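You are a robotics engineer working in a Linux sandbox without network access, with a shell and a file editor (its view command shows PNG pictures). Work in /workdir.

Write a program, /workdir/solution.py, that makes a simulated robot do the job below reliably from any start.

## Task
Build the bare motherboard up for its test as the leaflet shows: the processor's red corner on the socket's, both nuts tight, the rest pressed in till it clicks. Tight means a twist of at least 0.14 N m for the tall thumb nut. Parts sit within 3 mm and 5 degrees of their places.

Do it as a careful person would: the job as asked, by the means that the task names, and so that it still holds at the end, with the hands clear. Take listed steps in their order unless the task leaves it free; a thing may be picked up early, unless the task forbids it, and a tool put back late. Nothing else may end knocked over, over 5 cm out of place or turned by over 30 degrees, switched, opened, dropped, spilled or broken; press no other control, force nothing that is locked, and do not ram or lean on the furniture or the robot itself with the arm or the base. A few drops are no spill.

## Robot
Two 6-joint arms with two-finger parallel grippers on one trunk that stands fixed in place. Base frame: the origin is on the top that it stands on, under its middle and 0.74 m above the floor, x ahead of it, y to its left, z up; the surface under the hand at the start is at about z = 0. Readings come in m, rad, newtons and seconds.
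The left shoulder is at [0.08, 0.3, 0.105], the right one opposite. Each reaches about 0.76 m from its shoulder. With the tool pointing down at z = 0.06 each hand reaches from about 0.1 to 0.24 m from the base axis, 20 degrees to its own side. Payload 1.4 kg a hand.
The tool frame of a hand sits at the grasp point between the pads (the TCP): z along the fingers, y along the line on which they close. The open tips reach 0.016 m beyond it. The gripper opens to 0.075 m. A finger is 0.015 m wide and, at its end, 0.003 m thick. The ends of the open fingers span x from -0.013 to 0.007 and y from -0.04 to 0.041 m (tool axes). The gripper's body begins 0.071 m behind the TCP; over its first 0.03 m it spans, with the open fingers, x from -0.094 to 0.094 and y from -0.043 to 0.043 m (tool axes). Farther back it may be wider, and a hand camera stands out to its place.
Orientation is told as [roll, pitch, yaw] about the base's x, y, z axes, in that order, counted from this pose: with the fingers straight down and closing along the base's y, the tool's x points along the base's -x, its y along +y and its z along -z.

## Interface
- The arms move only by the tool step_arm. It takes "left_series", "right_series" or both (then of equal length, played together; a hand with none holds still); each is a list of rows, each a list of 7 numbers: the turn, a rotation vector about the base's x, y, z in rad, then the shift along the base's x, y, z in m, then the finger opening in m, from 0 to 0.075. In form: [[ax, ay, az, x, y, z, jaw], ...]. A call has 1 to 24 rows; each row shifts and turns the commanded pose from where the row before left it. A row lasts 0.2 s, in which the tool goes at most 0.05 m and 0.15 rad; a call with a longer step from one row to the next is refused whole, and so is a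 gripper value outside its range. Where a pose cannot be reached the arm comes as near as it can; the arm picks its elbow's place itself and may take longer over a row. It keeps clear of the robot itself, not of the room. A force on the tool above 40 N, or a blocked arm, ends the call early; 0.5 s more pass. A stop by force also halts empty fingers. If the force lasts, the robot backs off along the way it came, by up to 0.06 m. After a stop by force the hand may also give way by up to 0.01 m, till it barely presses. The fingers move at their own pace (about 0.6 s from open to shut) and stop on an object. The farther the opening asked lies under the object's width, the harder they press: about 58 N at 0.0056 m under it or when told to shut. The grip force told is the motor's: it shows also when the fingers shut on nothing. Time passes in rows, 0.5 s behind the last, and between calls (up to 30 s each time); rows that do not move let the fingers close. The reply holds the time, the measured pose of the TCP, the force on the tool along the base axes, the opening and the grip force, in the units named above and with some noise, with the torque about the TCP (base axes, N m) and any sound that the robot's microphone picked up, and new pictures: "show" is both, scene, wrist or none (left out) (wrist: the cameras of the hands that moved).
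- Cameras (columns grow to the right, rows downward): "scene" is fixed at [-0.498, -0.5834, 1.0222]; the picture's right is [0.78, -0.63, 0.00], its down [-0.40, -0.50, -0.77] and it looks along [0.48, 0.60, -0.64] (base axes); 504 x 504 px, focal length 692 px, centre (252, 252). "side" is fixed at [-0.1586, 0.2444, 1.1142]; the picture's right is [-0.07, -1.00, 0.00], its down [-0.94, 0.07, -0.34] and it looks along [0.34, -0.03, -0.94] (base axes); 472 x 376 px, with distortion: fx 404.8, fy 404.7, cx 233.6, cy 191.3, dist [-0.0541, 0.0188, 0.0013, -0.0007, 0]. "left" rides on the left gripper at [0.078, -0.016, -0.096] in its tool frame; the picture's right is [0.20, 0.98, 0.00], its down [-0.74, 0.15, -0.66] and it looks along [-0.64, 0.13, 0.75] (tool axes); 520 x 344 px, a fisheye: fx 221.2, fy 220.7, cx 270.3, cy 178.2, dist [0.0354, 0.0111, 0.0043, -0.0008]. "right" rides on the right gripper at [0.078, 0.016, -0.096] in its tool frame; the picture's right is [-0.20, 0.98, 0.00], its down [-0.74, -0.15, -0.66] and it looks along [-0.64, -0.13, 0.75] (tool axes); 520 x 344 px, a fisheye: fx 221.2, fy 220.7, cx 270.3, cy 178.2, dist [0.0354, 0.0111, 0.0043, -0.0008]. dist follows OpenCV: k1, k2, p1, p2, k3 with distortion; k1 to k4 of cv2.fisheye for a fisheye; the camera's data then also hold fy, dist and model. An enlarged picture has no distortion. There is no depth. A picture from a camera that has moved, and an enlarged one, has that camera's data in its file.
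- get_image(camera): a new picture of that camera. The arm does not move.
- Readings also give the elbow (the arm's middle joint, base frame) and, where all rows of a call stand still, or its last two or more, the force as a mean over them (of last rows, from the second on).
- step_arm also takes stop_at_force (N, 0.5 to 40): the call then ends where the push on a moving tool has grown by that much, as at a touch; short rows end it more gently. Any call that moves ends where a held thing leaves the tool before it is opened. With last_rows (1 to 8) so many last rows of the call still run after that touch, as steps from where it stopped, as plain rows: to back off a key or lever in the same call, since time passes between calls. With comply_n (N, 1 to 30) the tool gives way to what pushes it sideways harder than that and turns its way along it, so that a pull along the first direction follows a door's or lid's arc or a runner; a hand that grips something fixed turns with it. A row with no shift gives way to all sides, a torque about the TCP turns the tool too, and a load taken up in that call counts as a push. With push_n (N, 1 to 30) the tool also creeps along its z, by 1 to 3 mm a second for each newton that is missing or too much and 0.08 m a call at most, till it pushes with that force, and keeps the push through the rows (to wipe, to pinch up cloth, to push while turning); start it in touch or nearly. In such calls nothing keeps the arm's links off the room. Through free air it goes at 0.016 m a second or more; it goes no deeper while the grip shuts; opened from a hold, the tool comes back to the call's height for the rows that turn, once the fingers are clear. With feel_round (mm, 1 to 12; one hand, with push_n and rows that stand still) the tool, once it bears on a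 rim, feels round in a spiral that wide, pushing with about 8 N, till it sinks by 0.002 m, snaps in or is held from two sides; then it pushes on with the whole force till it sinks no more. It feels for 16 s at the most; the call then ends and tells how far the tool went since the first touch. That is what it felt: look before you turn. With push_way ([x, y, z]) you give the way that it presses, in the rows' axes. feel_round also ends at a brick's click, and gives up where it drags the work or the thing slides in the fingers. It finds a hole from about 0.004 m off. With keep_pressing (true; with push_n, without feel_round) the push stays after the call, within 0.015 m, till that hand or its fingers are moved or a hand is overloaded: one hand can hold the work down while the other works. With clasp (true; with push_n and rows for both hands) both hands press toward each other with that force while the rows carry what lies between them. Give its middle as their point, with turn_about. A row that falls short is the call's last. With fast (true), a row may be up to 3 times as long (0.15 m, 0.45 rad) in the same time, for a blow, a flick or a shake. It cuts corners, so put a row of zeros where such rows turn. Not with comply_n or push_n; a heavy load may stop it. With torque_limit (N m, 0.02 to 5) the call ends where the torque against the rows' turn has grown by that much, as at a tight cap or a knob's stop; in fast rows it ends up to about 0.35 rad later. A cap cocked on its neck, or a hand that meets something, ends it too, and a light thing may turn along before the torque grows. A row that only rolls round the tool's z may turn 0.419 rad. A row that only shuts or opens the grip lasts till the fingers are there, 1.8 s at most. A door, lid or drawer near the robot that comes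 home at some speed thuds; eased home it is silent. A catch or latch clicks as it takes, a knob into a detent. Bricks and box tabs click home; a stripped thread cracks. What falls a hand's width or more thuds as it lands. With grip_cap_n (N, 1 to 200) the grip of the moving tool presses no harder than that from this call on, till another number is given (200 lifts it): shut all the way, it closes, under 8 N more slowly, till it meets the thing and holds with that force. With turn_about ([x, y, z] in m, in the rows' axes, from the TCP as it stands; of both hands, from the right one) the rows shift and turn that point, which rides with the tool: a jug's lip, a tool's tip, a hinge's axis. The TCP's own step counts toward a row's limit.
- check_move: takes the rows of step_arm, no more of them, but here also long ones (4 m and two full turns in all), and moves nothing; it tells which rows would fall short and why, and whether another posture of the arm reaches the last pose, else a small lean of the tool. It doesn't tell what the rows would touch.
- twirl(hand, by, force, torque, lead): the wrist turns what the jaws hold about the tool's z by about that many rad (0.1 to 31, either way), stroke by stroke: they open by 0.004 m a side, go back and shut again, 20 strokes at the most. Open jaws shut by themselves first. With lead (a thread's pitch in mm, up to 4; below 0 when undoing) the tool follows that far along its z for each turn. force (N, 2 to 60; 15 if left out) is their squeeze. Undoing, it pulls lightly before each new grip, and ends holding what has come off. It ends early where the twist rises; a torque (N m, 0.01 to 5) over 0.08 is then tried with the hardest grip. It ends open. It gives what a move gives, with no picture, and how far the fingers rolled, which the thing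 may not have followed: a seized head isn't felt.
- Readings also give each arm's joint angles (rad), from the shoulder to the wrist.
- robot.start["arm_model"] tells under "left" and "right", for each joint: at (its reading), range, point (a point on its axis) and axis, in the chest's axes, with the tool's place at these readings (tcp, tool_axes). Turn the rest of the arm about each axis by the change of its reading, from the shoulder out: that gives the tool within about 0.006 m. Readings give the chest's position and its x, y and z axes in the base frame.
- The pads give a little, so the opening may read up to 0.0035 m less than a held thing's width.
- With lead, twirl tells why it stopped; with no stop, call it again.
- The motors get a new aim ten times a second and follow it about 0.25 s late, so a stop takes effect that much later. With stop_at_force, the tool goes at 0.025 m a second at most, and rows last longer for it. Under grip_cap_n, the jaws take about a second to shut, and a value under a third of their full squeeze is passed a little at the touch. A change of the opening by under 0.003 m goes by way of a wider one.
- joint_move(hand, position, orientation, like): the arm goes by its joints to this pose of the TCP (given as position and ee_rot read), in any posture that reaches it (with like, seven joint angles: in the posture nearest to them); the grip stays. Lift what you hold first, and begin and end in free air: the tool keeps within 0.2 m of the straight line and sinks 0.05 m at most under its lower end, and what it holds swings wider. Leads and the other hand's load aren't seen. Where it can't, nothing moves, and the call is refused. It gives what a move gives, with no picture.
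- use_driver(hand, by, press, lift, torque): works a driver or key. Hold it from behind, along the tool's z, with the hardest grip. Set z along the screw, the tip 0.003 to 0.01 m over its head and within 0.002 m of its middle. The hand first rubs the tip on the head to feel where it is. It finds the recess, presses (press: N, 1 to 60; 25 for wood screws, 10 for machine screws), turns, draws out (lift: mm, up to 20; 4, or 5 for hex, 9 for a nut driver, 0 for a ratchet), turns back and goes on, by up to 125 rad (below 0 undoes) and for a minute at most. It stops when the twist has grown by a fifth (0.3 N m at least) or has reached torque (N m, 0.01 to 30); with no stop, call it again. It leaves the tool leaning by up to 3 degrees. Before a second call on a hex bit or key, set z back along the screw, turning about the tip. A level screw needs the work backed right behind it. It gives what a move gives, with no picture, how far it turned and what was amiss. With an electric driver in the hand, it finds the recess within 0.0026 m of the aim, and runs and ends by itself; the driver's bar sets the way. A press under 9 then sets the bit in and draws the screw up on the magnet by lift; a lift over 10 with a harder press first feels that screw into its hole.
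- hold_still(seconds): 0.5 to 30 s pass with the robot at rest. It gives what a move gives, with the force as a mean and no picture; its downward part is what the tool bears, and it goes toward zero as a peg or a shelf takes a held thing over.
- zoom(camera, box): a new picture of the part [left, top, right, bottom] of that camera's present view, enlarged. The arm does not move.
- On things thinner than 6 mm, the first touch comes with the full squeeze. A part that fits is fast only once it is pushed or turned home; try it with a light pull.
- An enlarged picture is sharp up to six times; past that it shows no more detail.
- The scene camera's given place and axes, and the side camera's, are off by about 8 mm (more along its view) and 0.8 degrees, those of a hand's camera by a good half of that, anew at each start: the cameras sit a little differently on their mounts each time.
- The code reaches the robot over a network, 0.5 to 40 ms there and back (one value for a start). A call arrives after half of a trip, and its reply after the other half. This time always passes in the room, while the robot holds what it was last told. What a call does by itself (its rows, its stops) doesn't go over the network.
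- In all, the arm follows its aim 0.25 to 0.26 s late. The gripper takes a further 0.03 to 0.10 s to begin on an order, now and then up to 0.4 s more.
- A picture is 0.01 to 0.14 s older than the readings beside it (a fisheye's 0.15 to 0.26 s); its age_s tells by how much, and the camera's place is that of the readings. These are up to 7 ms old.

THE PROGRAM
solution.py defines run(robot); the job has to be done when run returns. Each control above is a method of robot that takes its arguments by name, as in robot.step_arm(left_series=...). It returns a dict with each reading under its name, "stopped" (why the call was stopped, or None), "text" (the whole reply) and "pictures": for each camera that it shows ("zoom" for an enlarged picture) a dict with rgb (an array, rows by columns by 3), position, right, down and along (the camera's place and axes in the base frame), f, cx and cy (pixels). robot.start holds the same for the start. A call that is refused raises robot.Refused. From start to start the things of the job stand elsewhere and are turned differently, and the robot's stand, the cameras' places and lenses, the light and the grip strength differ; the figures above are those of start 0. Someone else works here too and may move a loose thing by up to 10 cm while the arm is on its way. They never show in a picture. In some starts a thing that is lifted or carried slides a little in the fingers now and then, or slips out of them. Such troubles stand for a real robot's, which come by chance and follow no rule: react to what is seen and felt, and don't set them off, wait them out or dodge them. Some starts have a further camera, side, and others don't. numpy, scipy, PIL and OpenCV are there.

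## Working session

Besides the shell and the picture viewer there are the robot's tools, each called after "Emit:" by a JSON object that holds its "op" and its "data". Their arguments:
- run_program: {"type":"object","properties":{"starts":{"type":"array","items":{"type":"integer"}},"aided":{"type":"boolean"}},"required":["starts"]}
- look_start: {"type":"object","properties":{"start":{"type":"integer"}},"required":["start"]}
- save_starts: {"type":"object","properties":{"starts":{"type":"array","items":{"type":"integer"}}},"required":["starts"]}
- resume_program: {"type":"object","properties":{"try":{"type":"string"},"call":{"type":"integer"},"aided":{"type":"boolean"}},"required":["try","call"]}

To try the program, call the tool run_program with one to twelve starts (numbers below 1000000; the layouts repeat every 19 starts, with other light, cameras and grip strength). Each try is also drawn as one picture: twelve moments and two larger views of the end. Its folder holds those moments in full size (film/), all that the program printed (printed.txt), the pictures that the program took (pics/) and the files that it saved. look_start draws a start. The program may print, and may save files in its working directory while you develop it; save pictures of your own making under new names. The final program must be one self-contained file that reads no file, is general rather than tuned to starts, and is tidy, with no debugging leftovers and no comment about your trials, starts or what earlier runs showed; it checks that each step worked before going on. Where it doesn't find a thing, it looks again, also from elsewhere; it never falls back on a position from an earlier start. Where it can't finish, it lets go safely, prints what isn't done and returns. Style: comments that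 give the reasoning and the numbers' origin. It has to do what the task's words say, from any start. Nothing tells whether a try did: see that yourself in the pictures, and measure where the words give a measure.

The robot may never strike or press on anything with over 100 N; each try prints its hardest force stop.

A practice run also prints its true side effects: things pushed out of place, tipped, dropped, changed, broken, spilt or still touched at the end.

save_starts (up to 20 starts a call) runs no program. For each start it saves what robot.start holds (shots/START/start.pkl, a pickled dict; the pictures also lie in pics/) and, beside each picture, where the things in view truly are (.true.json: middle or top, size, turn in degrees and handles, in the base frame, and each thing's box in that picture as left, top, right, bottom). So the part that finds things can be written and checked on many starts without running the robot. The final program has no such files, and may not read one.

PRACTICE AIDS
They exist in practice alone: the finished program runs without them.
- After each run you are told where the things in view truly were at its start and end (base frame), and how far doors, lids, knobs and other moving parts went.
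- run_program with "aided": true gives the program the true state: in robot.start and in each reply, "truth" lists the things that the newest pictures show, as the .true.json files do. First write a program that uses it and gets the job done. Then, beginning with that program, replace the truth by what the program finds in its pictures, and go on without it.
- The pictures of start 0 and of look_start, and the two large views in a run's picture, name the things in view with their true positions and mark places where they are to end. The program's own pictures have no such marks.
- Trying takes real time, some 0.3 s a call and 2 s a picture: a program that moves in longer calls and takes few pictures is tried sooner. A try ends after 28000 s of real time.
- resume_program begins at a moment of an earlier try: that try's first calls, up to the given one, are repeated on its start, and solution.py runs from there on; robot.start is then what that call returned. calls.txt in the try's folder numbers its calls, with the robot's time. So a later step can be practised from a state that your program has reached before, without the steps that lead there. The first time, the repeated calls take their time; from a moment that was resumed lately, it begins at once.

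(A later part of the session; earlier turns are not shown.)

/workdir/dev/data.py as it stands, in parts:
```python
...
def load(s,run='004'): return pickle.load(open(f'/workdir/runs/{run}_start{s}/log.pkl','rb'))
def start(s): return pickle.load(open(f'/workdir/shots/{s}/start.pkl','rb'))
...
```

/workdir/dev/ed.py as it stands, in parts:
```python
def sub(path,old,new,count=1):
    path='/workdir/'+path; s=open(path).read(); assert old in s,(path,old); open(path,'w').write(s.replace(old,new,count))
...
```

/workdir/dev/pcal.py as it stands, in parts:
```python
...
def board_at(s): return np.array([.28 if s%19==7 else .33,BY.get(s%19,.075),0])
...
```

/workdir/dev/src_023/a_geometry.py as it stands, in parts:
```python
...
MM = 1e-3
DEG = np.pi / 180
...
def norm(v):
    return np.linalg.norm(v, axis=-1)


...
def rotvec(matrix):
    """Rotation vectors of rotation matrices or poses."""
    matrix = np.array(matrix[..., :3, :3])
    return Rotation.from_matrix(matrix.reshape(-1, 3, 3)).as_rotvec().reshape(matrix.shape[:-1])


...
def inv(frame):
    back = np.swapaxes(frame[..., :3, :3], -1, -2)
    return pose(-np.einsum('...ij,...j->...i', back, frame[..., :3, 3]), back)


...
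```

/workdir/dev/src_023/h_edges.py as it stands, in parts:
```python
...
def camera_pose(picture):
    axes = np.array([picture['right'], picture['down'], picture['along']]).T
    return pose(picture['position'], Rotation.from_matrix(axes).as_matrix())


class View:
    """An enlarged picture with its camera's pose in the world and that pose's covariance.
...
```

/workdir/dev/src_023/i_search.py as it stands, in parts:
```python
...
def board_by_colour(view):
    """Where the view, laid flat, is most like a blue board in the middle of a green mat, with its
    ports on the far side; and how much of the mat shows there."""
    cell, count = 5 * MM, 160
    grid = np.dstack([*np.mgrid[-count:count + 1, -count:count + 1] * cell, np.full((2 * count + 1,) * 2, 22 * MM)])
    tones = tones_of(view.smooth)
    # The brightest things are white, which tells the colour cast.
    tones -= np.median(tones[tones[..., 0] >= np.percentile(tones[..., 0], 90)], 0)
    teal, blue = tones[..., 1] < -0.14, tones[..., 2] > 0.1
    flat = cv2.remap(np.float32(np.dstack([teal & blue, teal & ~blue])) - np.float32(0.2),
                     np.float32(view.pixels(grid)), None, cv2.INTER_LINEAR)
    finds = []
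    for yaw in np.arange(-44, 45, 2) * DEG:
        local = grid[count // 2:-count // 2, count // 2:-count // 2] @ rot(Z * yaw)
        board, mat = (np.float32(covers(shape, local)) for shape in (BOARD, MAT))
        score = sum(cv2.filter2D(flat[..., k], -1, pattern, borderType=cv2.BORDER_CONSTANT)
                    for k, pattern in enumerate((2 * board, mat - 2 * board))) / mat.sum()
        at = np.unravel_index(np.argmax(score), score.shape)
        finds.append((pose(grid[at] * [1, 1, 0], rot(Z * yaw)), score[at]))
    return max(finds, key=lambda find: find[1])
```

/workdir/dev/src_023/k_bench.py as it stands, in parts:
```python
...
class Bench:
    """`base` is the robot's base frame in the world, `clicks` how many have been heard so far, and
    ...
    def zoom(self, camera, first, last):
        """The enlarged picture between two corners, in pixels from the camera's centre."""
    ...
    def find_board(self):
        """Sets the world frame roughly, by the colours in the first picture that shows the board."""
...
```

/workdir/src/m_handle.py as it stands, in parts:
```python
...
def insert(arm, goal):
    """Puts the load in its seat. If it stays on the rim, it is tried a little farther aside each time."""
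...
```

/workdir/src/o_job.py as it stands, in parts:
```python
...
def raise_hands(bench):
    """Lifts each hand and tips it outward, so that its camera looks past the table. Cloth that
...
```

Emit:
{"op": "run_program", "data": {"starts": [219,220,221,222,226,227,228,229,230,231], "aided": false}}

```text
start 219: the program ran to its end; ended at 1862 s after 1456 calls; force stops 0; side effects: none; picture: runs/025_start219/film.png
truly, at the start (base frame, m): test processor middle [0.215, 0.097, 0.027], turned -90.0 degrees; socket frame middle [0.283, 0.007, 0.023], turned -90.0 degrees; heat sink cooler middle [0.36, 0.007, 0.028], turned -90.0 degrees; tall thumb nut middle [0.159, -0.051, 0.019], turned 123.0 degrees; tall thumb nut middle [0.187, 0.169, 0.031], turned 32.0 degrees; clip-on fan middle [0.134, 0.074, 0.008], turned -133.0 degrees; silver memory stick middle [0.469, 0.03, 0.031], turned -90.0 degrees; silver memory stick middle [0.427, 0.03, 0.031], turned -90.0 degrees; graphics card middle [0.197, 0.703, 0.01], turned -69.0 degrees; network card middle [0.157, 0.545, 0.013], turned -149.0 degrees; square heat sink middle [0.454, 0.622, 0.018], turned -129.0 degrees; long heat sink middle [0.385, 0.6, 0.023], turned -51.0 degrees; boot stick middle [0.445, 0.447, 0.035], turned -90.0 degrees; buzzer middle [0.516, 0.507, 0.012], turned -51.0 degrees; start button plug middle [0.281, 0.418, 0.025], turned 74.0 degrees; blue staff t-shirt middle [0.327, -0.215, 0.044], its own corners (two of the hem, then the upper outer ends) [[0.233, -0.223, 0.003], [0.337, -0.197, 0.002], [0.246, -0.344, 0.012], [0.258, -0.156, 0.001]], the middle of its top edge [0.437, -0.247, 0.005], 12% lying open
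truly, at the end (base frame, m): test processor middle [0.336, 0.235, 0.038], turned -90.0 degrees; socket frame middle [0.335, 0.236, 0.036], turned 90.0 degrees; heat sink cooler middle [0.337, 0.235, 0.056], turned -90.0 degrees; tall thumb nut middle [0.336, 0.279, 0.065], turned -69.0 degrees; tall thumb nut middle [0.336, 0.191, 0.065], turned -99.0 degrees; clip-on fan middle [0.337, 0.235, 0.076], turned 0.0 degrees; silver memory stick middle [0.255, 0.235, 0.05], turned -90.0 degrees; silver memory stick middle [0.278, 0.235, 0.05], turned -90.0 degrees; graphics card middle [0.357, 0.339, 0.068], turned -90.0 degrees; network card middle [0.385, 0.375, 0.062], turned -90.0 degrees; square heat sink middle [0.262, 0.361, 0.041], turned 90.0 degrees; long heat sink middle [0.385, 0.235, 0.044], turned 90.0 degrees; boot stick middle [0.308, 0.312, 0.054], turned 90.0 degrees; buzzer middle [0.252, 0.325, 0.044], turned -90.0 degrees; start button plug middle [0.312, 0.376, 0.045], turned 90.0 degrees; blue staff t-shirt middle [0.327, -0.215, 0.044], its own corners (two of the hem, then the upper outer ends) [[0.233, -0.223, 0.003], [0.337, -0.197, 0.002], [0.246, -0.344, 0.012], [0.258, -0.156, 0.001]], the middle of its top edge [0.437, -0.247, 0.005], 12% lying open
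At 373 s, fitting the square heat sink: as it is held, the fingers would not let it down
At 373 s, fitting the square heat sink: as it is held, the fingers would not let it down
The board is built up.

start 220: the program ran to its end; ended at 1999 s after 1662 calls; force stops 0; side effects: none; picture: runs/025_start220/film.png
truly, at the start (base frame, m): test processor middle [0.215, -0.203, 0.027], turned -90.0 degrees; socket frame middle [0.283, -0.293, 0.023], turned -90.0 degrees; heat sink cooler middle [0.36, -0.293, 0.028], turned -90.0 degrees; tall thumb nut middle [0.487, -0.039, 0.031], turned 47.0 degrees; tall thumb nut middle [0.393, -0.171, 0.031], turned -40.0 degrees; clip-on fan middle [0.157, -0.153, 0.015], turned 121.0 degrees; silver memory stick middle [0.469, -0.27, 0.031], turned -90.0 degrees; silver memory stick middle [0.427, -0.27, 0.031], turned -90.0 degrees; graphics card middle [0.342, 0.353, 0.012], turned -103.0 degrees; network card middle [0.203, 0.352, 0.005], turned -169.0 degrees; square heat sink middle [0.523, 0.226, 0.009], turned 38.0 degrees; long heat sink middle [0.161, 0.228, 0.011], turned -77.0 degrees; boot stick middle [0.445, 0.147, 0.035], turned -90.0 degrees; buzzer middle [0.349, -0.167, 0.024], turned -2.0 degrees; start button plug middle [0.433, 0.347, 0.013], turned 144.0 degrees; blue staff t-shirt middle [0.327, -0.515, 0.044], its own corners (two of the hem, then the upper outer ends) [[0.233, -0.523, 0.003], [0.337, -0.497, 0.002], [0.246, -0.644, 0.012], [0.258, -0.456, 0.001]], the middle of its top edge [0.437, -0.547, 0.005], 12% lying open
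truly, at the end (base frame, m): test processor middle [0.336, -0.065, 0.038], turned -90.0 degrees; socket frame middle [0.335, -0.064, 0.036], turned 90.0 degrees; heat sink cooler middle [0.336, -0.066, 0.057], turned -90.0 degrees; tall thumb nut middle [0.336, -0.021, 0.066], turned -156.0 degrees; tall thumb nut middle [0.336, -0.109, 0.064], turned 39.0 degrees; clip-on fan middle [0.336, -0.066, 0.076], turned 90.0 degrees; silver memory stick middle [0.255, -0.065, 0.05], turned -90.0 degrees; silver memory stick middle [0.278, -0.065, 0.05], turned -90.0 degrees; graphics card middle [0.356, 0.039, 0.068], turned -90.0 degrees; network card middle [0.385, 0.075, 0.062], turned -90.0 degrees; square heat sink middle [0.262, 0.061, 0.041], turned -90.0 degrees; long heat sink middle [0.385, -0.065, 0.044], turned -90.0 degrees; boot stick middle [0.308, 0.009, 0.054], turned -89.0 degrees; buzzer middle [0.252, 0.025, 0.044], turned 90.0 degrees; start button plug middle [0.312, 0.076, 0.045], turned 90.0 degrees; blue staff t-shirt middle [0.327, -0.515, 0.044], its own corners (two of the hem, then the upper outer ends) [[0.233, -0.523, 0.003], [0.337, -0.497, 0.002], [0.246, -0.644, 0.012], [0.258, -0.456, 0.001]], the middle of its top edge [0.437, -0.547, 0.005], 12% lying open
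At 386 s, fitting the processor: the fingers did not shut on it
The board is built up.

start 221: the program ran to its end; ended at 18 s after 20 calls; force stops 0; side effects: none; picture: runs/025_start221/film.png
truly, at the start (base frame, m): test processor middle [0.215, -0.053, 0.027], turned -90.0 degrees; socket frame middle [0.283, -0.143, 0.023], turned -90.0 degrees; heat sink cooler middle [0.36, -0.143, 0.028], turned -90.0 degrees; tall thumb nut middle [0.206, -0.221, 0.019], turned 88.0 degrees; tall thumb nut middle [0.506, -0.176, 0.019], turned 131.0 degrees; clip-on fan middle [0.144, -0.108, 0.014], turned -114.0 degrees; silver memory stick middle [0.469, -0.12, 0.031], turned -90.0 degrees; silver memory stick middle [0.427, -0.12, 0.031], turned -90.0 degrees; graphics card middle [0.304, 0.48, 0.019], turned 90.0 degrees; network card middle [0.448, 0.422, 0.036], turned -133.0 degrees; square heat sink middle [0.177, 0.483, 0.015], turned 124.0 degrees; long heat sink middle [0.149, 0.348, 0.017], turned 7.0 degrees; boot stick middle [0.445, 0.297, 0.035], turned -90.0 degrees; buzzer middle [0.407, 0.338, 0.018], turned -85.0 degrees; start button plug middle [0.277, 0.283, 0.025], turned -136.0 degrees; blue staff t-shirt middle [0.327, -0.367, 0.042], its own corners (two of the hem, then the upper outer ends) [[0.233, -0.373, 0.003], [0.337, -0.347, 0.002], [0.248, -0.496, 0.012], [0.258, -0.306, 0.001]], the middle of its top edge [0.437, -0.397, 0.005], 12% lying open
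truly, at the end (base frame, m): test processor middle [0.215, -0.053, 0.027], turned -90.0 degrees; socket frame middle [0.283, -0.143, 0.023], turned -90.0 degrees; heat sink cooler middle [0.36, -0.143, 0.028], turned -90.0 degrees; tall thumb nut middle [0.206, -0.221, 0.019], turned 88.0 degrees; tall thumb nut middle [0.506, -0.176, 0.019], turned 131.0 degrees; clip-on fan middle [0.144, -0.108, 0.014], turned -114.0 degrees; silver memory stick middle [0.469, -0.12, 0.031], turned -90.0 degrees; silver memory stick middle [0.427, -0.12, 0.031], turned -90.0 degrees; graphics card middle [0.304, 0.48, 0.019], turned 90.0 degrees; network card middle [0.448, 0.422, 0.036], turned -133.0 degrees; square heat sink middle [0.177, 0.483, 0.015], turned 124.0 degrees; long heat sink middle [0.149, 0.348, 0.017], turned 7.0 degrees; boot stick middle [0.445, 0.297, 0.035], turned -90.0 degrees; buzzer middle [0.407, 0.338, 0.018], turned -85.0 degrees; start button plug middle [0.277, 0.283, 0.025], turned -136.0 degrees; blue staff t-shirt middle [0.327, -0.365, 0.042], its own corners (two of the hem, then the upper outer ends) [[0.233, -0.373, 0.003], [0.337, -0.347, 0.002], [0.248, -0.496, 0.012], [0.258, -0.306, 0.001]], the middle of its top edge [0.437, -0.397, 0.005], 12% lying open
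At 18 s, calibrating the left arm: the left hand does not see the board well
At 18 s, calibrating the left arm: the left hand does not see the board well
At 18 s, calibrating the left arm: the left hand does not see the board well
At 18 s, calibrating the left arm: the left hand does not see the board well
At 18 s, calibrating the left arm: the left hand does not see the board well
At 18 s, calibrating the left arm: the left hand does not see the board well
At 18 s, calibrating the left arm: the left hand does not see the board well
At 18 s, calibrating the left arm: the left hand does not see the board well
At 18 s, calibrating the left arm: the left hand does not see the board well
At 18 s, calibrating the left arm: the left hand does not see the board well
Not done: calibrating the left arm, calibrating the right arm, finding the parts, fitting the long heat sink, fitting the square heat sink, fitting the processor, fitting the socket frame, fitting the cooler, setting a nut on, running the nut down, setting a nut on, running the nut down, tightening the nuts, checking the cooler, fitting the fan, fitting the memory stick, fitting the memory stick, fitting the boot stick, fitting the start button, fitting the buzzer, fitting the graphics card, fitting the network card

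start 222: the program ran to its end; ended at 1866 s after 1518 calls; force stops 0; side effects: none; picture: runs/025_start222/film.png
truly, at the start (base frame, m): test processor middle [0.215, -0.203, 0.027], turned -90.0 degrees; socket frame middle [0.283, -0.293, 0.023], turned -90.0 degrees; heat sink cooler middle [0.36, -0.293, 0.028], turned -90.0 degrees; tall thumb nut middle [0.156, -0.047, 0.019], turned 88.0 degrees; tall thumb nut middle [0.506, -0.319, 0.019], turned 174.0 degrees; clip-on fan middle [0.146, -0.342, 0.008], turned -172.0 degrees; silver memory stick middle [0.469, -0.27, 0.031], turned -90.0 degrees; silver memory stick middle [0.427, -0.27, 0.031], turned -90.0 degrees; graphics card middle [0.459, 0.341, 0.018], turned 90.0 degrees; network card middle [0.355, 0.233, 0.018], turned 37.0 degrees; square heat sink middle [0.161, 0.268, 0.015], turned 177.0 degrees; long heat sink middle [0.143, 0.097, 0.011], turned -20.0 degrees; boot stick middle [0.445, 0.147, 0.035], turned -90.0 degrees; buzzer middle [0.207, 0.309, 0.024], turned -127.0 degrees; start button plug middle [0.269, 0.136, 0.025], turned -153.0 degrees; blue staff t-shirt middle [0.327, -0.515, 0.044], its own corners (two of the hem, then the upper outer ends) [[0.233, -0.523, 0.003], [0.337, -0.497, 0.002], [0.246, -0.644, 0.012], [0.258, -0.456, 0.001]], the middle of its top edge [0.437, -0.547, 0.005], 12% lying open
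truly, at the end (base frame, m): test processor middle [0.336, -0.065, 0.038], turned -90.0 degrees; socket frame middle [0.335, -0.065, 0.036], turned -90.0 degrees; heat sink cooler middle [0.336, -0.065, 0.056], turned -91.0 degrees; tall thumb nut middle [0.336, -0.021, 0.065], turned 63.0 degrees; tall thumb nut middle [0.336, -0.109, 0.065], turned 159.0 degrees; clip-on fan middle [0.336, -0.065, 0.076], turned -1.0 degrees; silver memory stick middle [0.255, -0.065, 0.05], turned -90.0 degrees; silver memory stick middle [0.278, -0.065, 0.05], turned -90.0 degrees; graphics card middle [0.356, 0.039, 0.068], turned -90.0 degrees; network card middle [0.384, 0.075, 0.062], turned -90.0 degrees; square heat sink middle [0.262, 0.061, 0.041], turned -90.0 degrees; long heat sink middle [0.385, -0.065, 0.044], turned 90.0 degrees; boot stick middle [0.308, 0.011, 0.054], turned -90.0 degrees; buzzer middle [0.252, 0.025, 0.044], turned 90.0 degrees; start button plug middle [0.312, 0.076, 0.046], turned 90.0 degrees; blue staff t-shirt middle [0.327, -0.515, 0.044], its own corners (two of the hem, then the upper outer ends) [[0.233, -0.523, 0.003], [0.337, -0.497, 0.002], [0.246, -0.644, 0.012], [0.258, -0.456, 0.001]], the middle of its top edge [0.437, -0.547, 0.005], 12% lying open
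At 303 s, fitting the square heat sink: the right arm finds no free way
The board is built up.

start 226: the program ran to its end; ended at 2027 s after 1534 calls; force stops 0; side effects: none; picture: runs/025_start226/film.png
truly, at the start (base frame, m): test processor middle [0.215, -0.053, 0.027], turned -90.0 degrees; socket frame middle [0.283, -0.143, 0.023], turned -90.0 degrees; heat sink cooler middle [0.36, -0.143, 0.028], turned -90.0 degrees; tall thumb nut middle [0.122, -0.07, 0.019], turned -123.0 degrees; tall thumb nut middle [0.453, -0.028, 0.031], turned -162.0 degrees; clip-on fan middle [0.149, -0.166, 0.014], turned -104.0 degrees; silver memory stick middle [0.469, -0.12, 0.031], turned -90.0 degrees; silver memory stick middle [0.427, -0.12, 0.031], turned -90.0 degrees; graphics card middle [0.254, 0.459, 0.022], turned 92.0 degrees; network card middle [0.424, 0.487, 0.01], turned -72.0 degrees; square heat sink middle [0.279, 0.327, 0.021], turned 25.0 degrees; long heat sink middle [0.137, 0.293, 0.011], turned 77.0 degrees; boot stick middle [0.445, 0.297, 0.035], turned -90.0 degrees; buzzer middle [0.181, 0.036, 0.024], turned -98.0 degrees; start button plug middle [0.42, 0.32, 0.025], turned -76.0 degrees; blue staff t-shirt middle [0.327, -0.366, 0.042], its own corners (two of the hem, then the upper outer ends) [[0.233, -0.373, 0.003], [0.337, -0.347, 0.002], [0.248, -0.496, 0.012], [0.258, -0.306, 0.001]], the middle of its top edge [0.437, -0.397, 0.005], 12% lying open
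truly, at the end (base frame, m): test processor middle [0.336, 0.085, 0.038], turned -90.0 degrees; socket frame middle [0.335, 0.085, 0.036], turned -90.0 degrees; heat sink cooler middle [0.336, 0.085, 0.056], turned -90.0 degrees; tall thumb nut middle [0.336, 0.129, 0.064], turned 24.0 degrees; tall thumb nut middle [0.336, 0.041, 0.065], turned -4.0 degrees; clip-on fan middle [0.336, 0.085, 0.076], turned -90.0 degrees; silver memory stick middle [0.255, 0.085, 0.05], turned -90.0 degrees; silver memory stick middle [0.278, 0.085, 0.05], turned -90.0 degrees; graphics card middle [0.357, 0.189, 0.068], turned -90.0 degrees; network card middle [0.385, 0.225, 0.062], turned -90.0 degrees; square heat sink middle [0.262, 0.211, 0.041], turned 90.0 degrees; long heat sink middle [0.385, 0.085, 0.044], turned 90.0 degrees; boot stick middle [0.308, 0.16, 0.054], turned 90.0 degrees; buzzer middle [0.252, 0.175, 0.044], turned -90.0 degrees; start button plug middle [0.312, 0.226, 0.046], turned 90.0 degrees; blue staff t-shirt middle [0.327, -0.365, 0.042], its own corners (two of the hem, then the upper outer ends) [[0.233, -0.373, 0.003], [0.337, -0.347, 0.002], [0.248, -0.496, 0.012], [0.258, -0.306, 0.001]], the middle of its top edge [0.437, -0.397, 0.005], 12% lying open
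The board is built up.

start 227: the program ran to its end; ended at 1717 s after 1331 calls; force stops 0; side effects: none; picture: runs/025_start227/film.png
truly, at the start (base frame, m): test processor middle [0.215, -0.103, 0.027], turned -90.0 degrees; socket frame middle [0.283, -0.193, 0.023], turned -90.0 degrees; heat sink cooler middle [0.36, -0.193, 0.028], turned -90.0 degrees; tall thumb nut middle [0.534, -0.223, 0.019], turned 106.0 degrees; tall thumb nut middle [0.135, 0.136, 0.019], turned 1.0 degrees; clip-on fan middle [0.13, -0.084, 0.008], turned -90.0 degrees; silver memory stick middle [0.469, -0.17, 0.031], turned -90.0 degrees; silver memory stick middle [0.427, -0.17, 0.031], turned -90.0 degrees; graphics card middle [0.431, 0.444, 0.012], turned -116.0 degrees; network card middle [0.223, 0.446, 0.011], turned -94.0 degrees; square heat sink middle [0.186, 0.406, 0.021], turned -168.0 degrees; long heat sink middle [0.151, 0.09, 0.017], turned -9.0 degrees; boot stick middle [0.445, 0.247, 0.035], turned -90.0 degrees; buzzer middle [0.179, 0.222, 0.024], turned -95.0 degrees; start button plug middle [0.475, -0.016, 0.025], turned -160.0 degrees; blue staff t-shirt middle [0.327, -0.415, 0.044], its own corners (two of the hem, then the upper outer ends) [[0.233, -0.423, 0.003], [0.337, -0.397, 0.002], [0.246, -0.544, 0.012], [0.258, -0.356, 0.001]], the middle of its top edge [0.437, -0.447, 0.005], 12% lying open
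truly, at the end (base frame, m): test processor middle [0.336, 0.035, 0.038], turned -90.0 degrees; socket frame middle [0.335, 0.035, 0.036], turned -90.0 degrees; heat sink cooler middle [0.336, 0.034, 0.058], turned -90.0 degrees; tall thumb nut middle [0.336, -0.009, 0.066], turned -153.0 degrees; tall thumb nut middle [0.336, 0.079, 0.066], turned 95.0 degrees; clip-on fan middle [0.336, 0.034, 0.078], turned -90.0 degrees; silver memory stick middle [0.255, 0.035, 0.05], turned -90.0 degrees; silver memory stick middle [0.278, 0.035, 0.05], turned -90.0 degrees; graphics card middle [0.357, 0.139, 0.068], turned -90.0 degrees; network card middle [0.384, 0.175, 0.062], turned -90.0 degrees; square heat sink middle [0.262, 0.161, 0.041], turned 89.0 degrees; long heat sink middle [0.385, 0.035, 0.044], turned -90.0 degrees; boot stick middle [0.308, 0.111, 0.054], turned 90.0 degrees; buzzer middle [0.252, 0.125, 0.044], turned 90.0 degrees; start button plug middle [0.312, 0.176, 0.045], turned -90.0 degrees; blue staff t-shirt middle [0.327, -0.415, 0.044], its own corners (two of the hem, then the upper outer ends) [[0.233, -0.423, 0.003], [0.337, -0.397, 0.002], [0.246, -0.544, 0.012], [0.258, -0.356, 0.001]], the middle of its top edge [0.437, -0.447, 0.005], 12% lying open
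At 716 s, running the nut down: stopped in row 19 (left hand): the held thing left the tool; the commanded pose is now the measured one
At 727 s, running the nut down: something keeps the fingers from it
The board is built up.

start 228: the program ran to its end; ended at 2049 s after 1566 calls; force stops 0; side effects: none; picture: runs/025_start228/film.png
truly, at the start (base frame, m): test processor middle [0.215, 0.097, 0.027], turned -90.0 degrees; socket frame middle [0.283, 0.007, 0.023], turned -90.0 degrees; heat sink cooler middle [0.36, 0.007, 0.028], turned -90.0 degrees; tall thumb nut middle [0.139, 0.142, 0.019], turned 41.0 degrees; tall thumb nut middle [0.126, 0.092, 0.019], turned -109.0 degrees; clip-on fan middle [0.16, -0.03, 0.015], turned 94.0 degrees; silver memory stick middle [0.469, 0.03, 0.031], turned -90.0 degrees; silver memory stick middle [0.427, 0.03, 0.031], turned -90.0 degrees; graphics card middle [0.254, 0.637, 0.014], turned -90.0 degrees; network card middle [0.113, 0.446, 0.004], turned -22.0 degrees; square heat sink middle [0.324, 0.662, 0.009], turned 48.0 degrees; long heat sink middle [0.393, 0.668, 0.011], turned 114.0 degrees; boot stick middle [0.445, 0.447, 0.035], turned -90.0 degrees; buzzer middle [0.34, 0.641, 0.012], turned 65.0 degrees; start button plug middle [0.191, 0.272, 0.025], turned 15.0 degrees; test stand motherboard middle [0.33, 0.275, 0.034], turned -90.0 degrees
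truly, at the end (base frame, m): test processor middle [0.336, 0.235, 0.038], turned -90.0 degrees; socket frame middle [0.336, 0.235, 0.036], turned 90.0 degrees; heat sink cooler middle [0.337, 0.235, 0.056], turned -90.0 degrees; tall thumb nut middle [0.336, 0.191, 0.065], turned -74.0 degrees; tall thumb nut middle [0.336, 0.279, 0.065], turned 100.0 degrees; clip-on fan middle [0.337, 0.235, 0.076], turned 180.0 degrees; silver memory stick middle [0.255, 0.235, 0.05], turned -90.0 degrees; silver memory stick middle [0.278, 0.235, 0.05], turned -90.0 degrees; graphics card middle [0.357, 0.339, 0.068], turned -90.0 degrees; network card middle [0.385, 0.375, 0.062], turned -90.0 degrees; square heat sink middle [0.262, 0.361, 0.041], turned 90.0 degrees; long heat sink middle [0.385, 0.235, 0.044], turned -90.0 degrees; boot stick middle [0.308, 0.312, 0.054], turned 90.0 degrees; buzzer middle [0.252, 0.325, 0.044], turned -90.0 degrees; start button plug middle [0.312, 0.376, 0.045], turned 90.0 degrees; blue staff t-shirt middle [0.327, -0.215, 0.044], its own corners (two of the hem, then the upper outer ends) [[0.233, -0.223, 0.003], [0.337, -0.197, 0.002], [0.246, -0.344, 0.012], [0.258, -0.156, 0.001]], the middle of its top edge [0.437, -0.247, 0.005], 12% lying open
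At 1635 s, fitting the buzzer: the fingers did not shut on it
At 1664 s, fitting the buzzer: the fingers did not shut on it
The board is built up.

start 229: the program ran to its end; ended at 2258 s after 1757 calls; force stops 0; side effects: none; picture: runs/025_start229/film.png
truly, at the start (base frame, m): test processor middle [0.215, -0.103, 0.027], turned -90.0 degrees; socket frame middle [0.283, -0.193, 0.023], turned -90.0 degrees; heat sink cooler middle [0.36, -0.193, 0.028], turned -90.0 degrees; tall thumb nut middle [0.15, 0.087, 0.019], turned -119.0 degrees; tall thumb nut middle [0.16, -0.157, 0.019], turned -167.0 degrees; clip-on fan middle [0.157, -0.269, 0.015], turned 171.0 degrees; silver memory stick middle [0.469, -0.17, 0.031], turned -90.0 degrees; silver memory stick middle [0.427, -0.17, 0.031], turned -90.0 degrees; graphics card middle [0.467, 0.116, 0.018], turned 89.0 degrees; network card middle [0.45, 0.409, 0.014], turned -90.0 degrees; square heat sink middle [0.326, 0.427, 0.015], turned 82.0 degrees; long heat sink middle [0.284, 0.363, 0.023], turned -17.0 degrees; boot stick middle [0.445, 0.247, 0.035], turned -90.0 degrees; buzzer middle [0.398, -0.083, 0.024], turned 163.0 degrees; start button plug middle [0.115, 0.238, 0.013], turned 113.0 degrees; blue staff t-shirt middle [0.327, -0.415, 0.044], its own corners (two of the hem, then the upper outer ends) [[0.233, -0.423, 0.003], [0.337, -0.397, 0.002], [0.246, -0.544, 0.012], [0.258, -0.356, 0.001]], the middle of its top edge [0.437, -0.447, 0.005], 12% lying open
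truly, at the end (base frame, m): test processor middle [0.336, 0.036, 0.038], turned -90.0 degrees; socket frame middle [0.335, 0.035, 0.036], turned -90.0 degrees; heat sink cooler middle [0.335, 0.035, 0.056], turned -90.0 degrees; tall thumb nut middle [0.336, -0.009, 0.065], turned 4.0 degrees; tall thumb nut middle [0.336, 0.079, 0.065], turned -36.0 degrees; clip-on fan middle [0.335, 0.035, 0.076], turned 180.0 degrees; silver memory stick middle [0.255, 0.035, 0.05], turned -90.0 degrees; silver memory stick middle [0.278, 0.035, 0.05], turned -90.0 degrees; graphics card middle [0.357, 0.139, 0.068], turned -90.0 degrees; network card middle [0.385, 0.175, 0.062], turned -90.0 degrees; square heat sink middle [0.262, 0.161, 0.041], turned -91.0 degrees; long heat sink middle [0.385, 0.035, 0.044], turned -90.0 degrees; boot stick middle [0.308, 0.111, 0.055], turned 90.0 degrees; buzzer middle [0.252, 0.125, 0.044], turned -90.0 degrees; start button plug middle [0.312, 0.176, 0.045], turned 90.0 degrees; blue staff t-shirt middle [0.327, -0.415, 0.044], its own corners (two of the hem, then the upper outer ends) [[0.233, -0.423, 0.003], [0.337, -0.397, 0.002], [0.246, -0.544, 0.012], [0.258, -0.356, 0.001]], the middle of its top edge [0.437, -0.447, 0.005], 12% lying open
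At 2212 s, fitting the network card: the right arm finds no free way
At 2221 s, fitting the network card: the right arm finds no free way
The board is built up.

start 230: the program ran to its end; ended at 2324 s after 1841 calls; force stops 0; side effects: none; picture: runs/025_start230/film.png
truly, at the start (base frame, m): test processor middle [0.215, -0.103, 0.027], turned -90.0 degrees; socket frame middle [0.283, -0.193, 0.023], turned -90.0 degrees; heat sink cooler middle [0.36, -0.193, 0.028], turned -90.0 degrees; tall thumb nut middle [0.156, -0.225, 0.019], turned 145.0 degrees; tall thumb nut middle [0.092, 0.176, 0.007], turned 80.0 degrees; clip-on fan middle [0.148, -0.104, 0.014], turned -143.0 degrees; silver memory stick middle [0.469, -0.17, 0.031], turned -90.0 degrees; silver memory stick middle [0.427, -0.17, 0.031], turned -90.0 degrees; graphics card middle [0.398, 0.473, 0.01], turned -120.0 degrees; network card middle [0.465, 0.144, 0.017], turned -180.0 degrees; square heat sink middle [0.278, 0.316, 0.021], turned 0.0 degrees; long heat sink middle [0.182, 0.382, 0.023], turned 98.0 degrees; boot stick middle [0.445, 0.247, 0.035], turned -90.0 degrees; buzzer middle [0.167, 0.018, 0.012], turned 41.0 degrees; start button plug middle [0.26, 0.407, 0.025], turned 94.0 degrees; blue staff t-shirt middle [0.327, -0.415, 0.044], its own corners (two of the hem, then the upper outer ends) [[0.233, -0.423, 0.003], [0.337, -0.397, 0.002], [0.246, -0.544, 0.012], [0.258, -0.356, 0.001]], the middle of its top edge [0.437, -0.447, 0.005], 12% lying open
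truly, at the end (base frame, m): test processor middle [0.336, 0.035, 0.038], turned -90.0 degrees; socket frame middle [0.335, 0.035, 0.036], turned -90.0 degrees; heat sink cooler middle [0.335, 0.035, 0.057], turned -90.0 degrees; tall thumb nut middle [0.336, 0.079, 0.065], turned -151.0 degrees; tall thumb nut middle [0.336, -0.009, 0.066], turned -112.0 degrees; clip-on fan middle [0.335, 0.035, 0.076], turned -90.0 degrees; silver memory stick middle [0.255, 0.035, 0.05], turned -90.0 degrees; silver memory stick middle [0.278, 0.035, 0.05], turned -90.0 degrees; graphics card middle [0.357, 0.139, 0.068], turned -90.0 degrees; network card middle [0.384, 0.175, 0.062], turned -90.0 degrees; square heat sink middle [0.262, 0.161, 0.041], turned -90.0 degrees; long heat sink middle [0.385, 0.035, 0.044], turned -90.0 degrees; boot stick middle [0.308, 0.111, 0.054], turned -90.0 degrees; buzzer middle [0.252, 0.125, 0.044], turned 90.0 degrees; start button plug middle [0.312, 0.176, 0.045], turned -90.0 degrees; blue staff t-shirt middle [0.327, -0.415, 0.044], its own corners (two of the hem, then the upper outer ends) [[0.233, -0.423, 0.003], [0.337, -0.397, 0.002], [0.246, -0.544, 0.012], [0.258, -0.356, 0.001]], the middle of its top edge [0.437, -0.447, 0.005], 12% lying open
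The board is built up.

start 231: the program ran to its end; ended at 2226 s after 1709 calls; force stops 0; side effects: none; picture: runs/025_start231/film.png
truly, at the start (base frame, m): test processor middle [0.215, -0.103, 0.027], turned -90.0 degrees; socket frame middle [0.283, -0.193, 0.023], turned -90.0 degrees; heat sink cooler middle [0.152, -0.198, 0.019], turned 109.0 degrees; tall thumb nut middle [0.17, 0.093, 0.019], turned -115.0 degrees; tall thumb nut middle [0.165, -0.004, 0.019], turned -145.0 degrees; clip-on fan middle [0.532, -0.189, 0.008], turned -134.0 degrees; silver memory stick middle [0.469, -0.17, 0.031], turned -90.0 degrees; silver memory stick middle [0.427, -0.17, 0.031], turned -90.0 degrees; graphics card middle [0.327, 0.462, 0.01], turned -54.0 degrees; network card middle [0.478, 0.094, 0.016], turned 90.0 degrees; square heat sink middle [0.155, 0.159, 0.016], turned -4.0 degrees; long heat sink middle [0.155, 0.221, 0.018], turned 171.0 degrees; boot stick middle [0.445, 0.247, 0.035], turned -90.0 degrees; buzzer middle [0.24, 0.333, 0.024], turned -102.0 degrees; start button plug middle [0.37, 0.314, 0.025], turned 171.0 degrees; blue staff t-shirt middle [0.327, -0.415, 0.044], its own corners (two of the hem, then the upper outer ends) [[0.233, -0.423, 0.003], [0.337, -0.397, 0.002], [0.246, -0.544, 0.012], [0.258, -0.356, 0.001]], the middle of its top edge [0.437, -0.447, 0.005], 12% lying open
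truly, at the end (base frame, m): test processor middle [0.335, 0.035, 0.038], turned -90.0 degrees; socket frame middle [0.335, 0.035, 0.036], turned -90.0 degrees; heat sink cooler middle [0.335, 0.036, 0.057], turned -90.0 degrees; tall thumb nut middle [0.336, -0.009, 0.065], turned 146.0 degrees; tall thumb nut middle [0.336, 0.079, 0.065], turned -24.0 degrees; clip-on fan middle [0.335, 0.036, 0.076], turned -90.0 degrees; silver memory stick middle [0.255, 0.035, 0.05], turned -90.0 degrees; silver memory stick middle [0.278, 0.035, 0.05], turned -90.0 degrees; graphics card middle [0.357, 0.139, 0.068], turned -90.0 degrees; network card middle [0.385, 0.175, 0.062], turned -90.0 degrees; square heat sink middle [0.262, 0.161, 0.041], turned -90.0 degrees; long heat sink middle [0.385, 0.035, 0.044], turned -90.0 degrees; boot stick middle [0.308, 0.11, 0.055], turned 90.0 degrees; buzzer middle [0.252, 0.125, 0.044], turned -90.0 degrees; start button plug middle [0.312, 0.176, 0.045], turned 89.0 degrees; blue staff t-shirt middle [0.327, -0.415, 0.044], its own corners (two of the hem, then the upper outer ends) [[0.233, -0.423, 0.003], [0.337, -0.397, 0.002], [0.246, -0.544, 0.012], [0.258, -0.356, 0.001]], the middle of its top edge [0.437, -0.447, 0.005], 12% lying open
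At 495 s, fitting the cooler: something keeps the fingers from it
At 520 s, fitting the cooler: something keeps the fingers from it
At 1927 s, fitting the graphics card: it is not where it was seen
At 2090 s, fitting the network card: something keeps the fingers from it
The board is built up.
```

```bash
cd /workdir; cp solution.py fallback_025.py; cat runs/025_start221/calls.txt | tr '\n' ';'; ls runs/025_start221/pics; ls dev | tr '\n' ' '
```

```text
1 1.3 s step_arm;2 2.3 s hold_still;3 2.3 s zoom;4 3.7 s step_arm;5 4.7 s hold_still;6 4.7 s zoom;7 8.0 s step_arm;8 8.9 s step_arm;9 9.9 s hold_still;10 9.9 s zoom;11 11.2 s step_arm;12 12.2 s hold_still;13 12.2 s zoom;14 13.9 s step_arm;15 14.8 s step_arm;16 15.8 s hold_still;17 15.8 s zoom;18 17.1 s step_arm;19 18.1 s hold_still;20 18.1 s zoom;000_left.json
000_left.png
000_right.json
000_right.png
000_scene.json
000_scene.png
000_side.json
000_side.png
003_zoom.json
003_zoom.png
006_zoom.json
006_zoom.png
011_zoom.json
011_zoom.png
014_zoom.json
014_zoom.png
019_zoom.json
019_zoom.png
022_zoom.json
022_zoom.png
__pycache__ board0.pkl board1.pkl build.py build_023.py build_025.py cal_board.py cal_board2.py cal_finger.py cal_parts.py cal_station.py calchk.pkl calchk.py calml.py collect.py collect2.py collect3.py colours.pkl colours.py colours2.py data.py drift.py ed.py evshow.py exp1.py exp2.py exp3.py exp4.py exp5.py exp6.py exp7.py exp8.py exp9.py fake.py fit0.py gchk.py gchk2.py gfit.py gfit2.py gfit3.py hand1.py intr.py js.py kin.pkl kinfit.py kinfit2.py kinx.pkl lg.sh lint.py main.py mapchk.py matz.py mkviews.py mont.py mv.py near.py nutlag.py pcal.py poses004.pkl poses004.py poses005.pkl poses005.py rec.py rect1.py rect2.py rect3.py rect4.py replay.py rp.py sfm.pkl sfm.py show.py show_truth.py src_023 strips.py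 stub.py sum.sh t32.py t35.py t35b.py t39.py t46.py t46b.py t_kin.py tf.sh tfake.py tfind.py tplan.py tposes.py tr.py trough.py tsnag.py v1.py views0.pkl views1.pkl views10.pkl views11.pkl views12.pkl views13.pkl views17.pkl views2.pkl views3.pkl views5.pkl views6.pkl views7.pkl views8.pkl why.py 
```

Emit:
{"op": "save_starts", "data": {"starts": [221]}}

```text
shots/221: start.pkl, pics/000_scene.true.json, pics/000_right.true.json, pics/000_left.true.json, pics/000_side.true.json
```

```bash
cd /workdir; cat > dev/tb2.py <<'E'
import sys; sys.path.insert(0,'/workdir/dev')
from main import *
for d in sorted(glob.glob('/workdir/shots/*'),key=lambda d:int(d.split('/')[-1])):
    st=int(d.split('/')[-1]); s=pickle.load(open(d+'/start.pkl','rb')); p=s['pictures']['scene']
    F,q=board_by_colour(View(p,camera_pose(p),None)); print(st,'%.2f'%q,((F[:3,3]-board_at(st%19))[:2]/MM).astype(int),int(rotvec(F)[2]/DEG),end=' | ')
E
python3 dev/tb2.py; ls shots/221/pics
```

```text
0 0.55 [  0 -10] 0 | 1 0.59 [-10  -4] 0 | 2 0.68 [ 5 20] 0 | 3 0.67 [ 0 -9] 0 | 4 0.65 [-10  10] 0 | 5 0.55 [10  0] 0 | 6 0.52 [ 0 40] 0 | 7 0.43 [-15   0] 0 | 8 0.55 [ -5 -19] 0 | 9 0.52 [  5 -10] 0 | 10 0.59 [ 5 19] 0 | 11 0.58 [24  5] 0 | 12 0.46 [0 0] 0 | 13 0.54 [-10   0] 0 | 14 0.60 [-30   0] 0 | 15 0.62 [ 5 -9] 0 | 16 0.50 [-15 -10] 0 | 17 0.61 [20 15] 0 | 18 0.46 [ 0 10] 0 | 19 0.61 [10  0] 0 | 221 0.35 [  10 -480] 0 | 000_left.json
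000_left.png
000_left.true.json
000_right.json
000_right.png
000_right.true.json
000_scene.json
000_scene.png
000_scene.true.json
000_side.json
000_side.png
000_side.true.json
```

View /workdir/runs/025_start221/film.png

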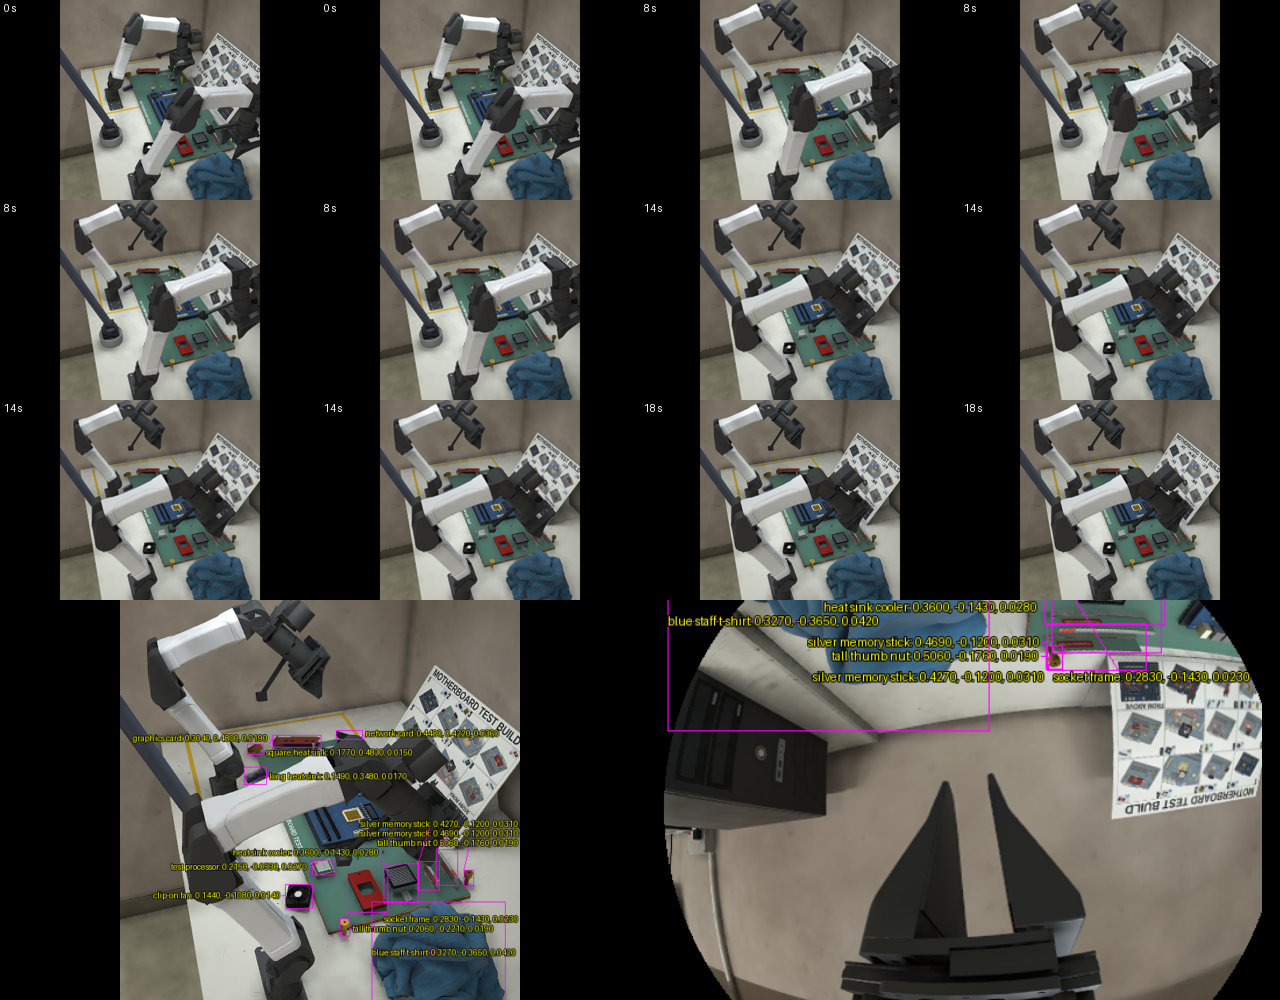

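Emit:
{"op": "save_starts", "data": {"starts": [233,234,235,236,237,238,239,240,241,244,245,246,247,252,254,259,260,263,264,265]}}

```text
shots/233: start.pkl, pics/000_scene.true.json, pics/000_right.true.json, pics/000_left.true.json, pics/000_side.true.json
shots/234: start.pkl, pics/000_scene.true.json, pics/000_right.true.json, pics/000_left.true.json, pics/000_side.true.json
shots/235: start.pkl, pics/000_scene.true.json, pics/000_right.true.json, pics/000_left.true.json, pics/000_side.true.json
shots/236: start.pkl, pics/000_scene.true.json, pics/000_right.true.json, pics/000_left.true.json, pics/000_side.true.json
shots/237: start.pkl, pics/000_scene.true.json, pics/000_right.true.json, pics/000_left.true.json, pics/000_side.true.json
shots/238: start.pkl, pics/000_scene.true.json, pics/000_right.true.json, pics/000_left.true.json, pics/000_side.true.json
shots/239: start.pkl, pics/000_scene.true.json, pics/000_right.true.json, pics/000_left.true.json, pics/000_side.true.json
shots/240: start.pkl, pics/000_scene.true.json, pics/000_right.true.json, pics/000_left.true.json, pics/000_side.true.json
shots/241: start.pkl, pics/000_scene.true.json, pics/000_right.true.json, pics/000_left.true.json, pics/000_side.true.json
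shots/244: start.pkl, pics/000_scene.true.json, pics/000_right.true.json, pics/000_left.true.json, pics/000_side.true.json
shots/245: start.pkl, pics/000_scene.true.json, pics/000_right.true.json, pics/000_left.true.json, pics/000_side.true.json
shots/246: start.pkl, pics/000_scene.true.json, pics/000_right.true.json, pics/000_left.true.json, pics/000_side.true.json
shots/247: start.pkl, pics/000_scene.true.json, pics/000_right.true.json, pics/000_left.true.json, pics/000_side.true.json
shots/252: start.pkl, pics/000_scene.true.json, pics/000_right.true.json, pics/000_left.true.json, pics/000_side.true.json
shots/254: start.pkl, pics/000_scene.true.json, pics/000_right.true.json, pics/000_left.true.json, pics/000_side.true.json
shots/259: start.pkl, pics/000_scene.true.json, pics/000_right.true.json, pics/000_left.true.json, pics/000_side.true.json
shots/260: start.pkl, pics/000_scene.true.json, pics/000_right.true.json, pics/000_left.true.json, pics/000_side.true.json
shots/263: start.pkl, pics/000_scene.true.json, pics/000_right.true.json, pics/000_left.true.json, pics/000_side.true.json
shots/264: start.pkl, pics/000_scene.true.json, pics/000_right.true.json, pics/000_left.true.json, pics/000_side.true.json
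shots/265: start.pkl, pics/000_scene.true.json, pics/000_right.true.json, pics/000_left.true.json, pics/000_side.true.json
```

```bash
cd /workdir; cat > /tmp/e.py <<'E'
import sys; sys.path.insert(0,'/workdir/dev')
from ed import *
sub('src/i_search.py','''    finds = []
    for yaw in np.arange(-44, 45, 2) * DEG:
''','''
    def amount(colour, pattern):
        return cv2.filter2D(flat[..., colour], -1, pattern, borderType=cv2.BORDER_CONSTANT)

    finds = []
    for yaw in np.arange(-44, 45, 2) * DEG:
''')
sub('src/i_search.py','''        score = sum(cv2.filter2D(flat[..., k], -1, pattern, borderType=cv2.BORDER_CONSTANT)
                    for k, pattern in enumerate((2 * board, mat - 2 * board))) / mat.sum()
''','''        score = (amount(0, 2 * board) + amount(1, mat - 2 * board)) / mat.sum()
        # The laundry is blue too, but has the mat on one side only. Such a place counts half.
        ends = [(mat - board) * (way * local[..., 1] > 0) for way in (1, -1)]
        score *= np.clip(0.5 + 5 * np.minimum(*(amount(1, end / end.sum()) for end in ends)), 0.5, 1)
''')
E
python3 /tmp/e.py; python3 dev/build.py /workdir/dev/build_026.py; python3 dev/lint.py dev/build_026.py; cat > dev/tb3.py <<'E'
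import sys,os; os.environ['OMP_NUM_THREADS']='1'; sys.path.insert(0,'/workdir/dev')
import glob,pickle,numpy as np, build_025 as A, build_026 as B
from pcal import board_at
for d in sorted(glob.glob('/workdir/shots/*'),key=lambda d:int(d.split('/')[-1]))[int(sys.argv[1])::2]:
    st=int(d.split('/')[-1]); p=pickle.load(open(d+'/start.pkl','rb'))['pictures']['scene']; o=[]
    for M in (A,B):
        F,q=M.board_by_colour(M.View(p,M.camera_pose(p),None)); o.append('%.2f %dmm %d°'%(q,np.linalg.norm((F[:3,3]-board_at(st%19))[:2])*1e3,round(M.rotvec(F)[2]/M.DEG)))
    print(st,' -> '.join(o) if o[0]!=o[1] else o[0],end=' | ')
E
(python3 dev/tb3.py 0 > /tmp/a.txt 2>&1 & python3 dev/tb3.py 1 > /tmp/b.txt 2>&1; wait); cat /tmp/a.txt; echo; cat /tmp/b.txt
```

```text
2582 lines
long lines []
0 0.55 10mm 0° | 2 0.68 20mm 0° | 4 0.65 14mm 0° | 6 0.52 40mm 0° | 8 0.55 20mm 0° | 10 0.59 20mm 0° | 12 0.46 0mm 0° | 14 0.60 30mm 0° | 16 0.50 18mm 0° | 18 0.46 10mm 0° | 221 0.35 480mm 0° -> 0.34 26mm 0° | 234 0.35 11mm 0° | 236 0.49 22mm 0° | 238 0.72 10mm 0° | 240 0.49 31mm 0° -> 0.49 26mm 0° | 244 0.52 25mm 0° | 246 0.48 5mm 0° | 252 0.50 7mm 0° | 259 0.52 25mm 0° | 263 0.50 18mm 0° | 265 0.66 11mm 0° | 
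1 0.59 11mm 0° | 3 0.67 9mm 0° | 5 0.55 10mm 0° | 7 0.43 15mm 0° | 9 0.52 11mm 0° | 11 0.58 25mm 0° | 13 0.54 10mm 0° | 15 0.62 11mm 0° | 17 0.61 25mm 0° | 19 0.61 10mm 0° | 233 0.55 11mm 0° | 235 0.53 40mm 0° | 237 0.61 11mm 0° | 239 0.40 20mm 0° | 241 0.51 20mm 0° | 245 0.62 15mm 0° | 247 0.52 15mm 0° | 254 0.49 30mm 0° | 260 0.59 30mm 0° | 264 0.63 30mm 0° | 
```

```bash
cd /workdir; cat > solution.py <<'E'
import sys; sys.path.insert(0,'/workdir/dev')
from build_026 import *
def run(robot):
    b=Bench(robot); raise_hands(b); b.find_board(); print('board',inv(b.base)[:2,3].round(3))
    for c in ('scene','left','right'):
        p=b.zoom(c,-170,170); F,q=board_by_colour(View(p,camera_pose(p),None)); print(c,F[:2,3].round(3),round(float(q),2))
E
```

```text
(no output)
```

Emit:
{"op": "run_program", "data": {"starts": [221], "aided": true}}

```text
start 221: the program ran to its end; ended at 10 s after 12 calls; force stops 0; side effects: none; picture: runs/028_start221/film.png
truly, at the start (base frame, m): test processor middle [0.215, -0.053, 0.027], turned -90.0 degrees; socket frame middle [0.283, -0.143, 0.023], turned -90.0 degrees; heat sink cooler middle [0.36, -0.143, 0.028], turned -90.0 degrees; tall thumb nut middle [0.206, -0.221, 0.019], turned 88.0 degrees; tall thumb nut middle [0.506, -0.176, 0.019], turned 131.0 degrees; clip-on fan middle [0.144, -0.108, 0.014], turned -114.0 degrees; silver memory stick middle [0.469, -0.12, 0.031], turned -90.0 degrees; silver memory stick middle [0.427, -0.12, 0.031], turned -90.0 degrees; graphics card middle [0.304, 0.48, 0.019], turned 90.0 degrees; network card middle [0.448, 0.422, 0.036], turned -133.0 degrees; square heat sink middle [0.177, 0.483, 0.015], turned 124.0 degrees; long heat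 sink middle [0.149, 0.348, 0.017], turned 7.0 degrees; boot stick middle [0.445, 0.297, 0.035], turned -90.0 degrees; buzzer middle [0.407, 0.338, 0.018], turned -85.0 degrees; start button plug middle [0.277, 0.283, 0.025], turned -136.0 degrees; blue staff t-shirt middle [0.327, -0.367, 0.042], its own corners (two of the hem, then the upper outer ends) [[0.233, -0.373, 0.003], [0.337, -0.347, 0.002], [0.248, -0.496, 0.012], [0.258, -0.306, 0.001]], the middle of its top edge [0.437, -0.397, 0.005], 12% lying open
truly, at the end (base frame, m): test processor middle [0.215, -0.053, 0.027], turned -90.0 degrees; socket frame middle [0.283, -0.143, 0.023], turned -90.0 degrees; heat sink cooler middle [0.36, -0.143, 0.028], turned -90.0 degrees; tall thumb nut middle [0.206, -0.221, 0.019], turned 88.0 degrees; tall thumb nut middle [0.506, -0.176, 0.019], turned 131.0 degrees; clip-on fan middle [0.144, -0.108, 0.014], turned -114.0 degrees; silver memory stick middle [0.469, -0.12, 0.031], turned -90.0 degrees; silver memory stick middle [0.427, -0.12, 0.031], turned -90.0 degrees; graphics card middle [0.304, 0.48, 0.019], turned 90.0 degrees; network card middle [0.448, 0.422, 0.036], turned -133.0 degrees; square heat sink middle [0.177, 0.483, 0.015], turned 124.0 degrees; long heat sink middle [0.149, 0.348, 0.017], turned 7.0 degrees; boot stick middle [0.445, 0.297, 0.035], turned -90.0 degrees; buzzer middle [0.407, 0.338, 0.018], turned -85.0 degrees; start button plug middle [0.277, 0.283, 0.025], turned -136.0 degrees; blue staff t-shirt middle [0.327, -0.365, 0.042], its own corners (two of the hem, then the upper outer ends) [[0.233, -0.373, 0.003], [0.337, -0.347, 0.002], [0.248, -0.496, 0.012], [0.258, -0.306, 0.001]], the middle of its top edge [0.437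, -0.397, 0.005], 12% lying open
board [0.34 0.1 ]
scene [0.34 0.1 ] 0.26
left [0.33  0.125] 0.18
right [ 0.36 -0.37] 0.11
```

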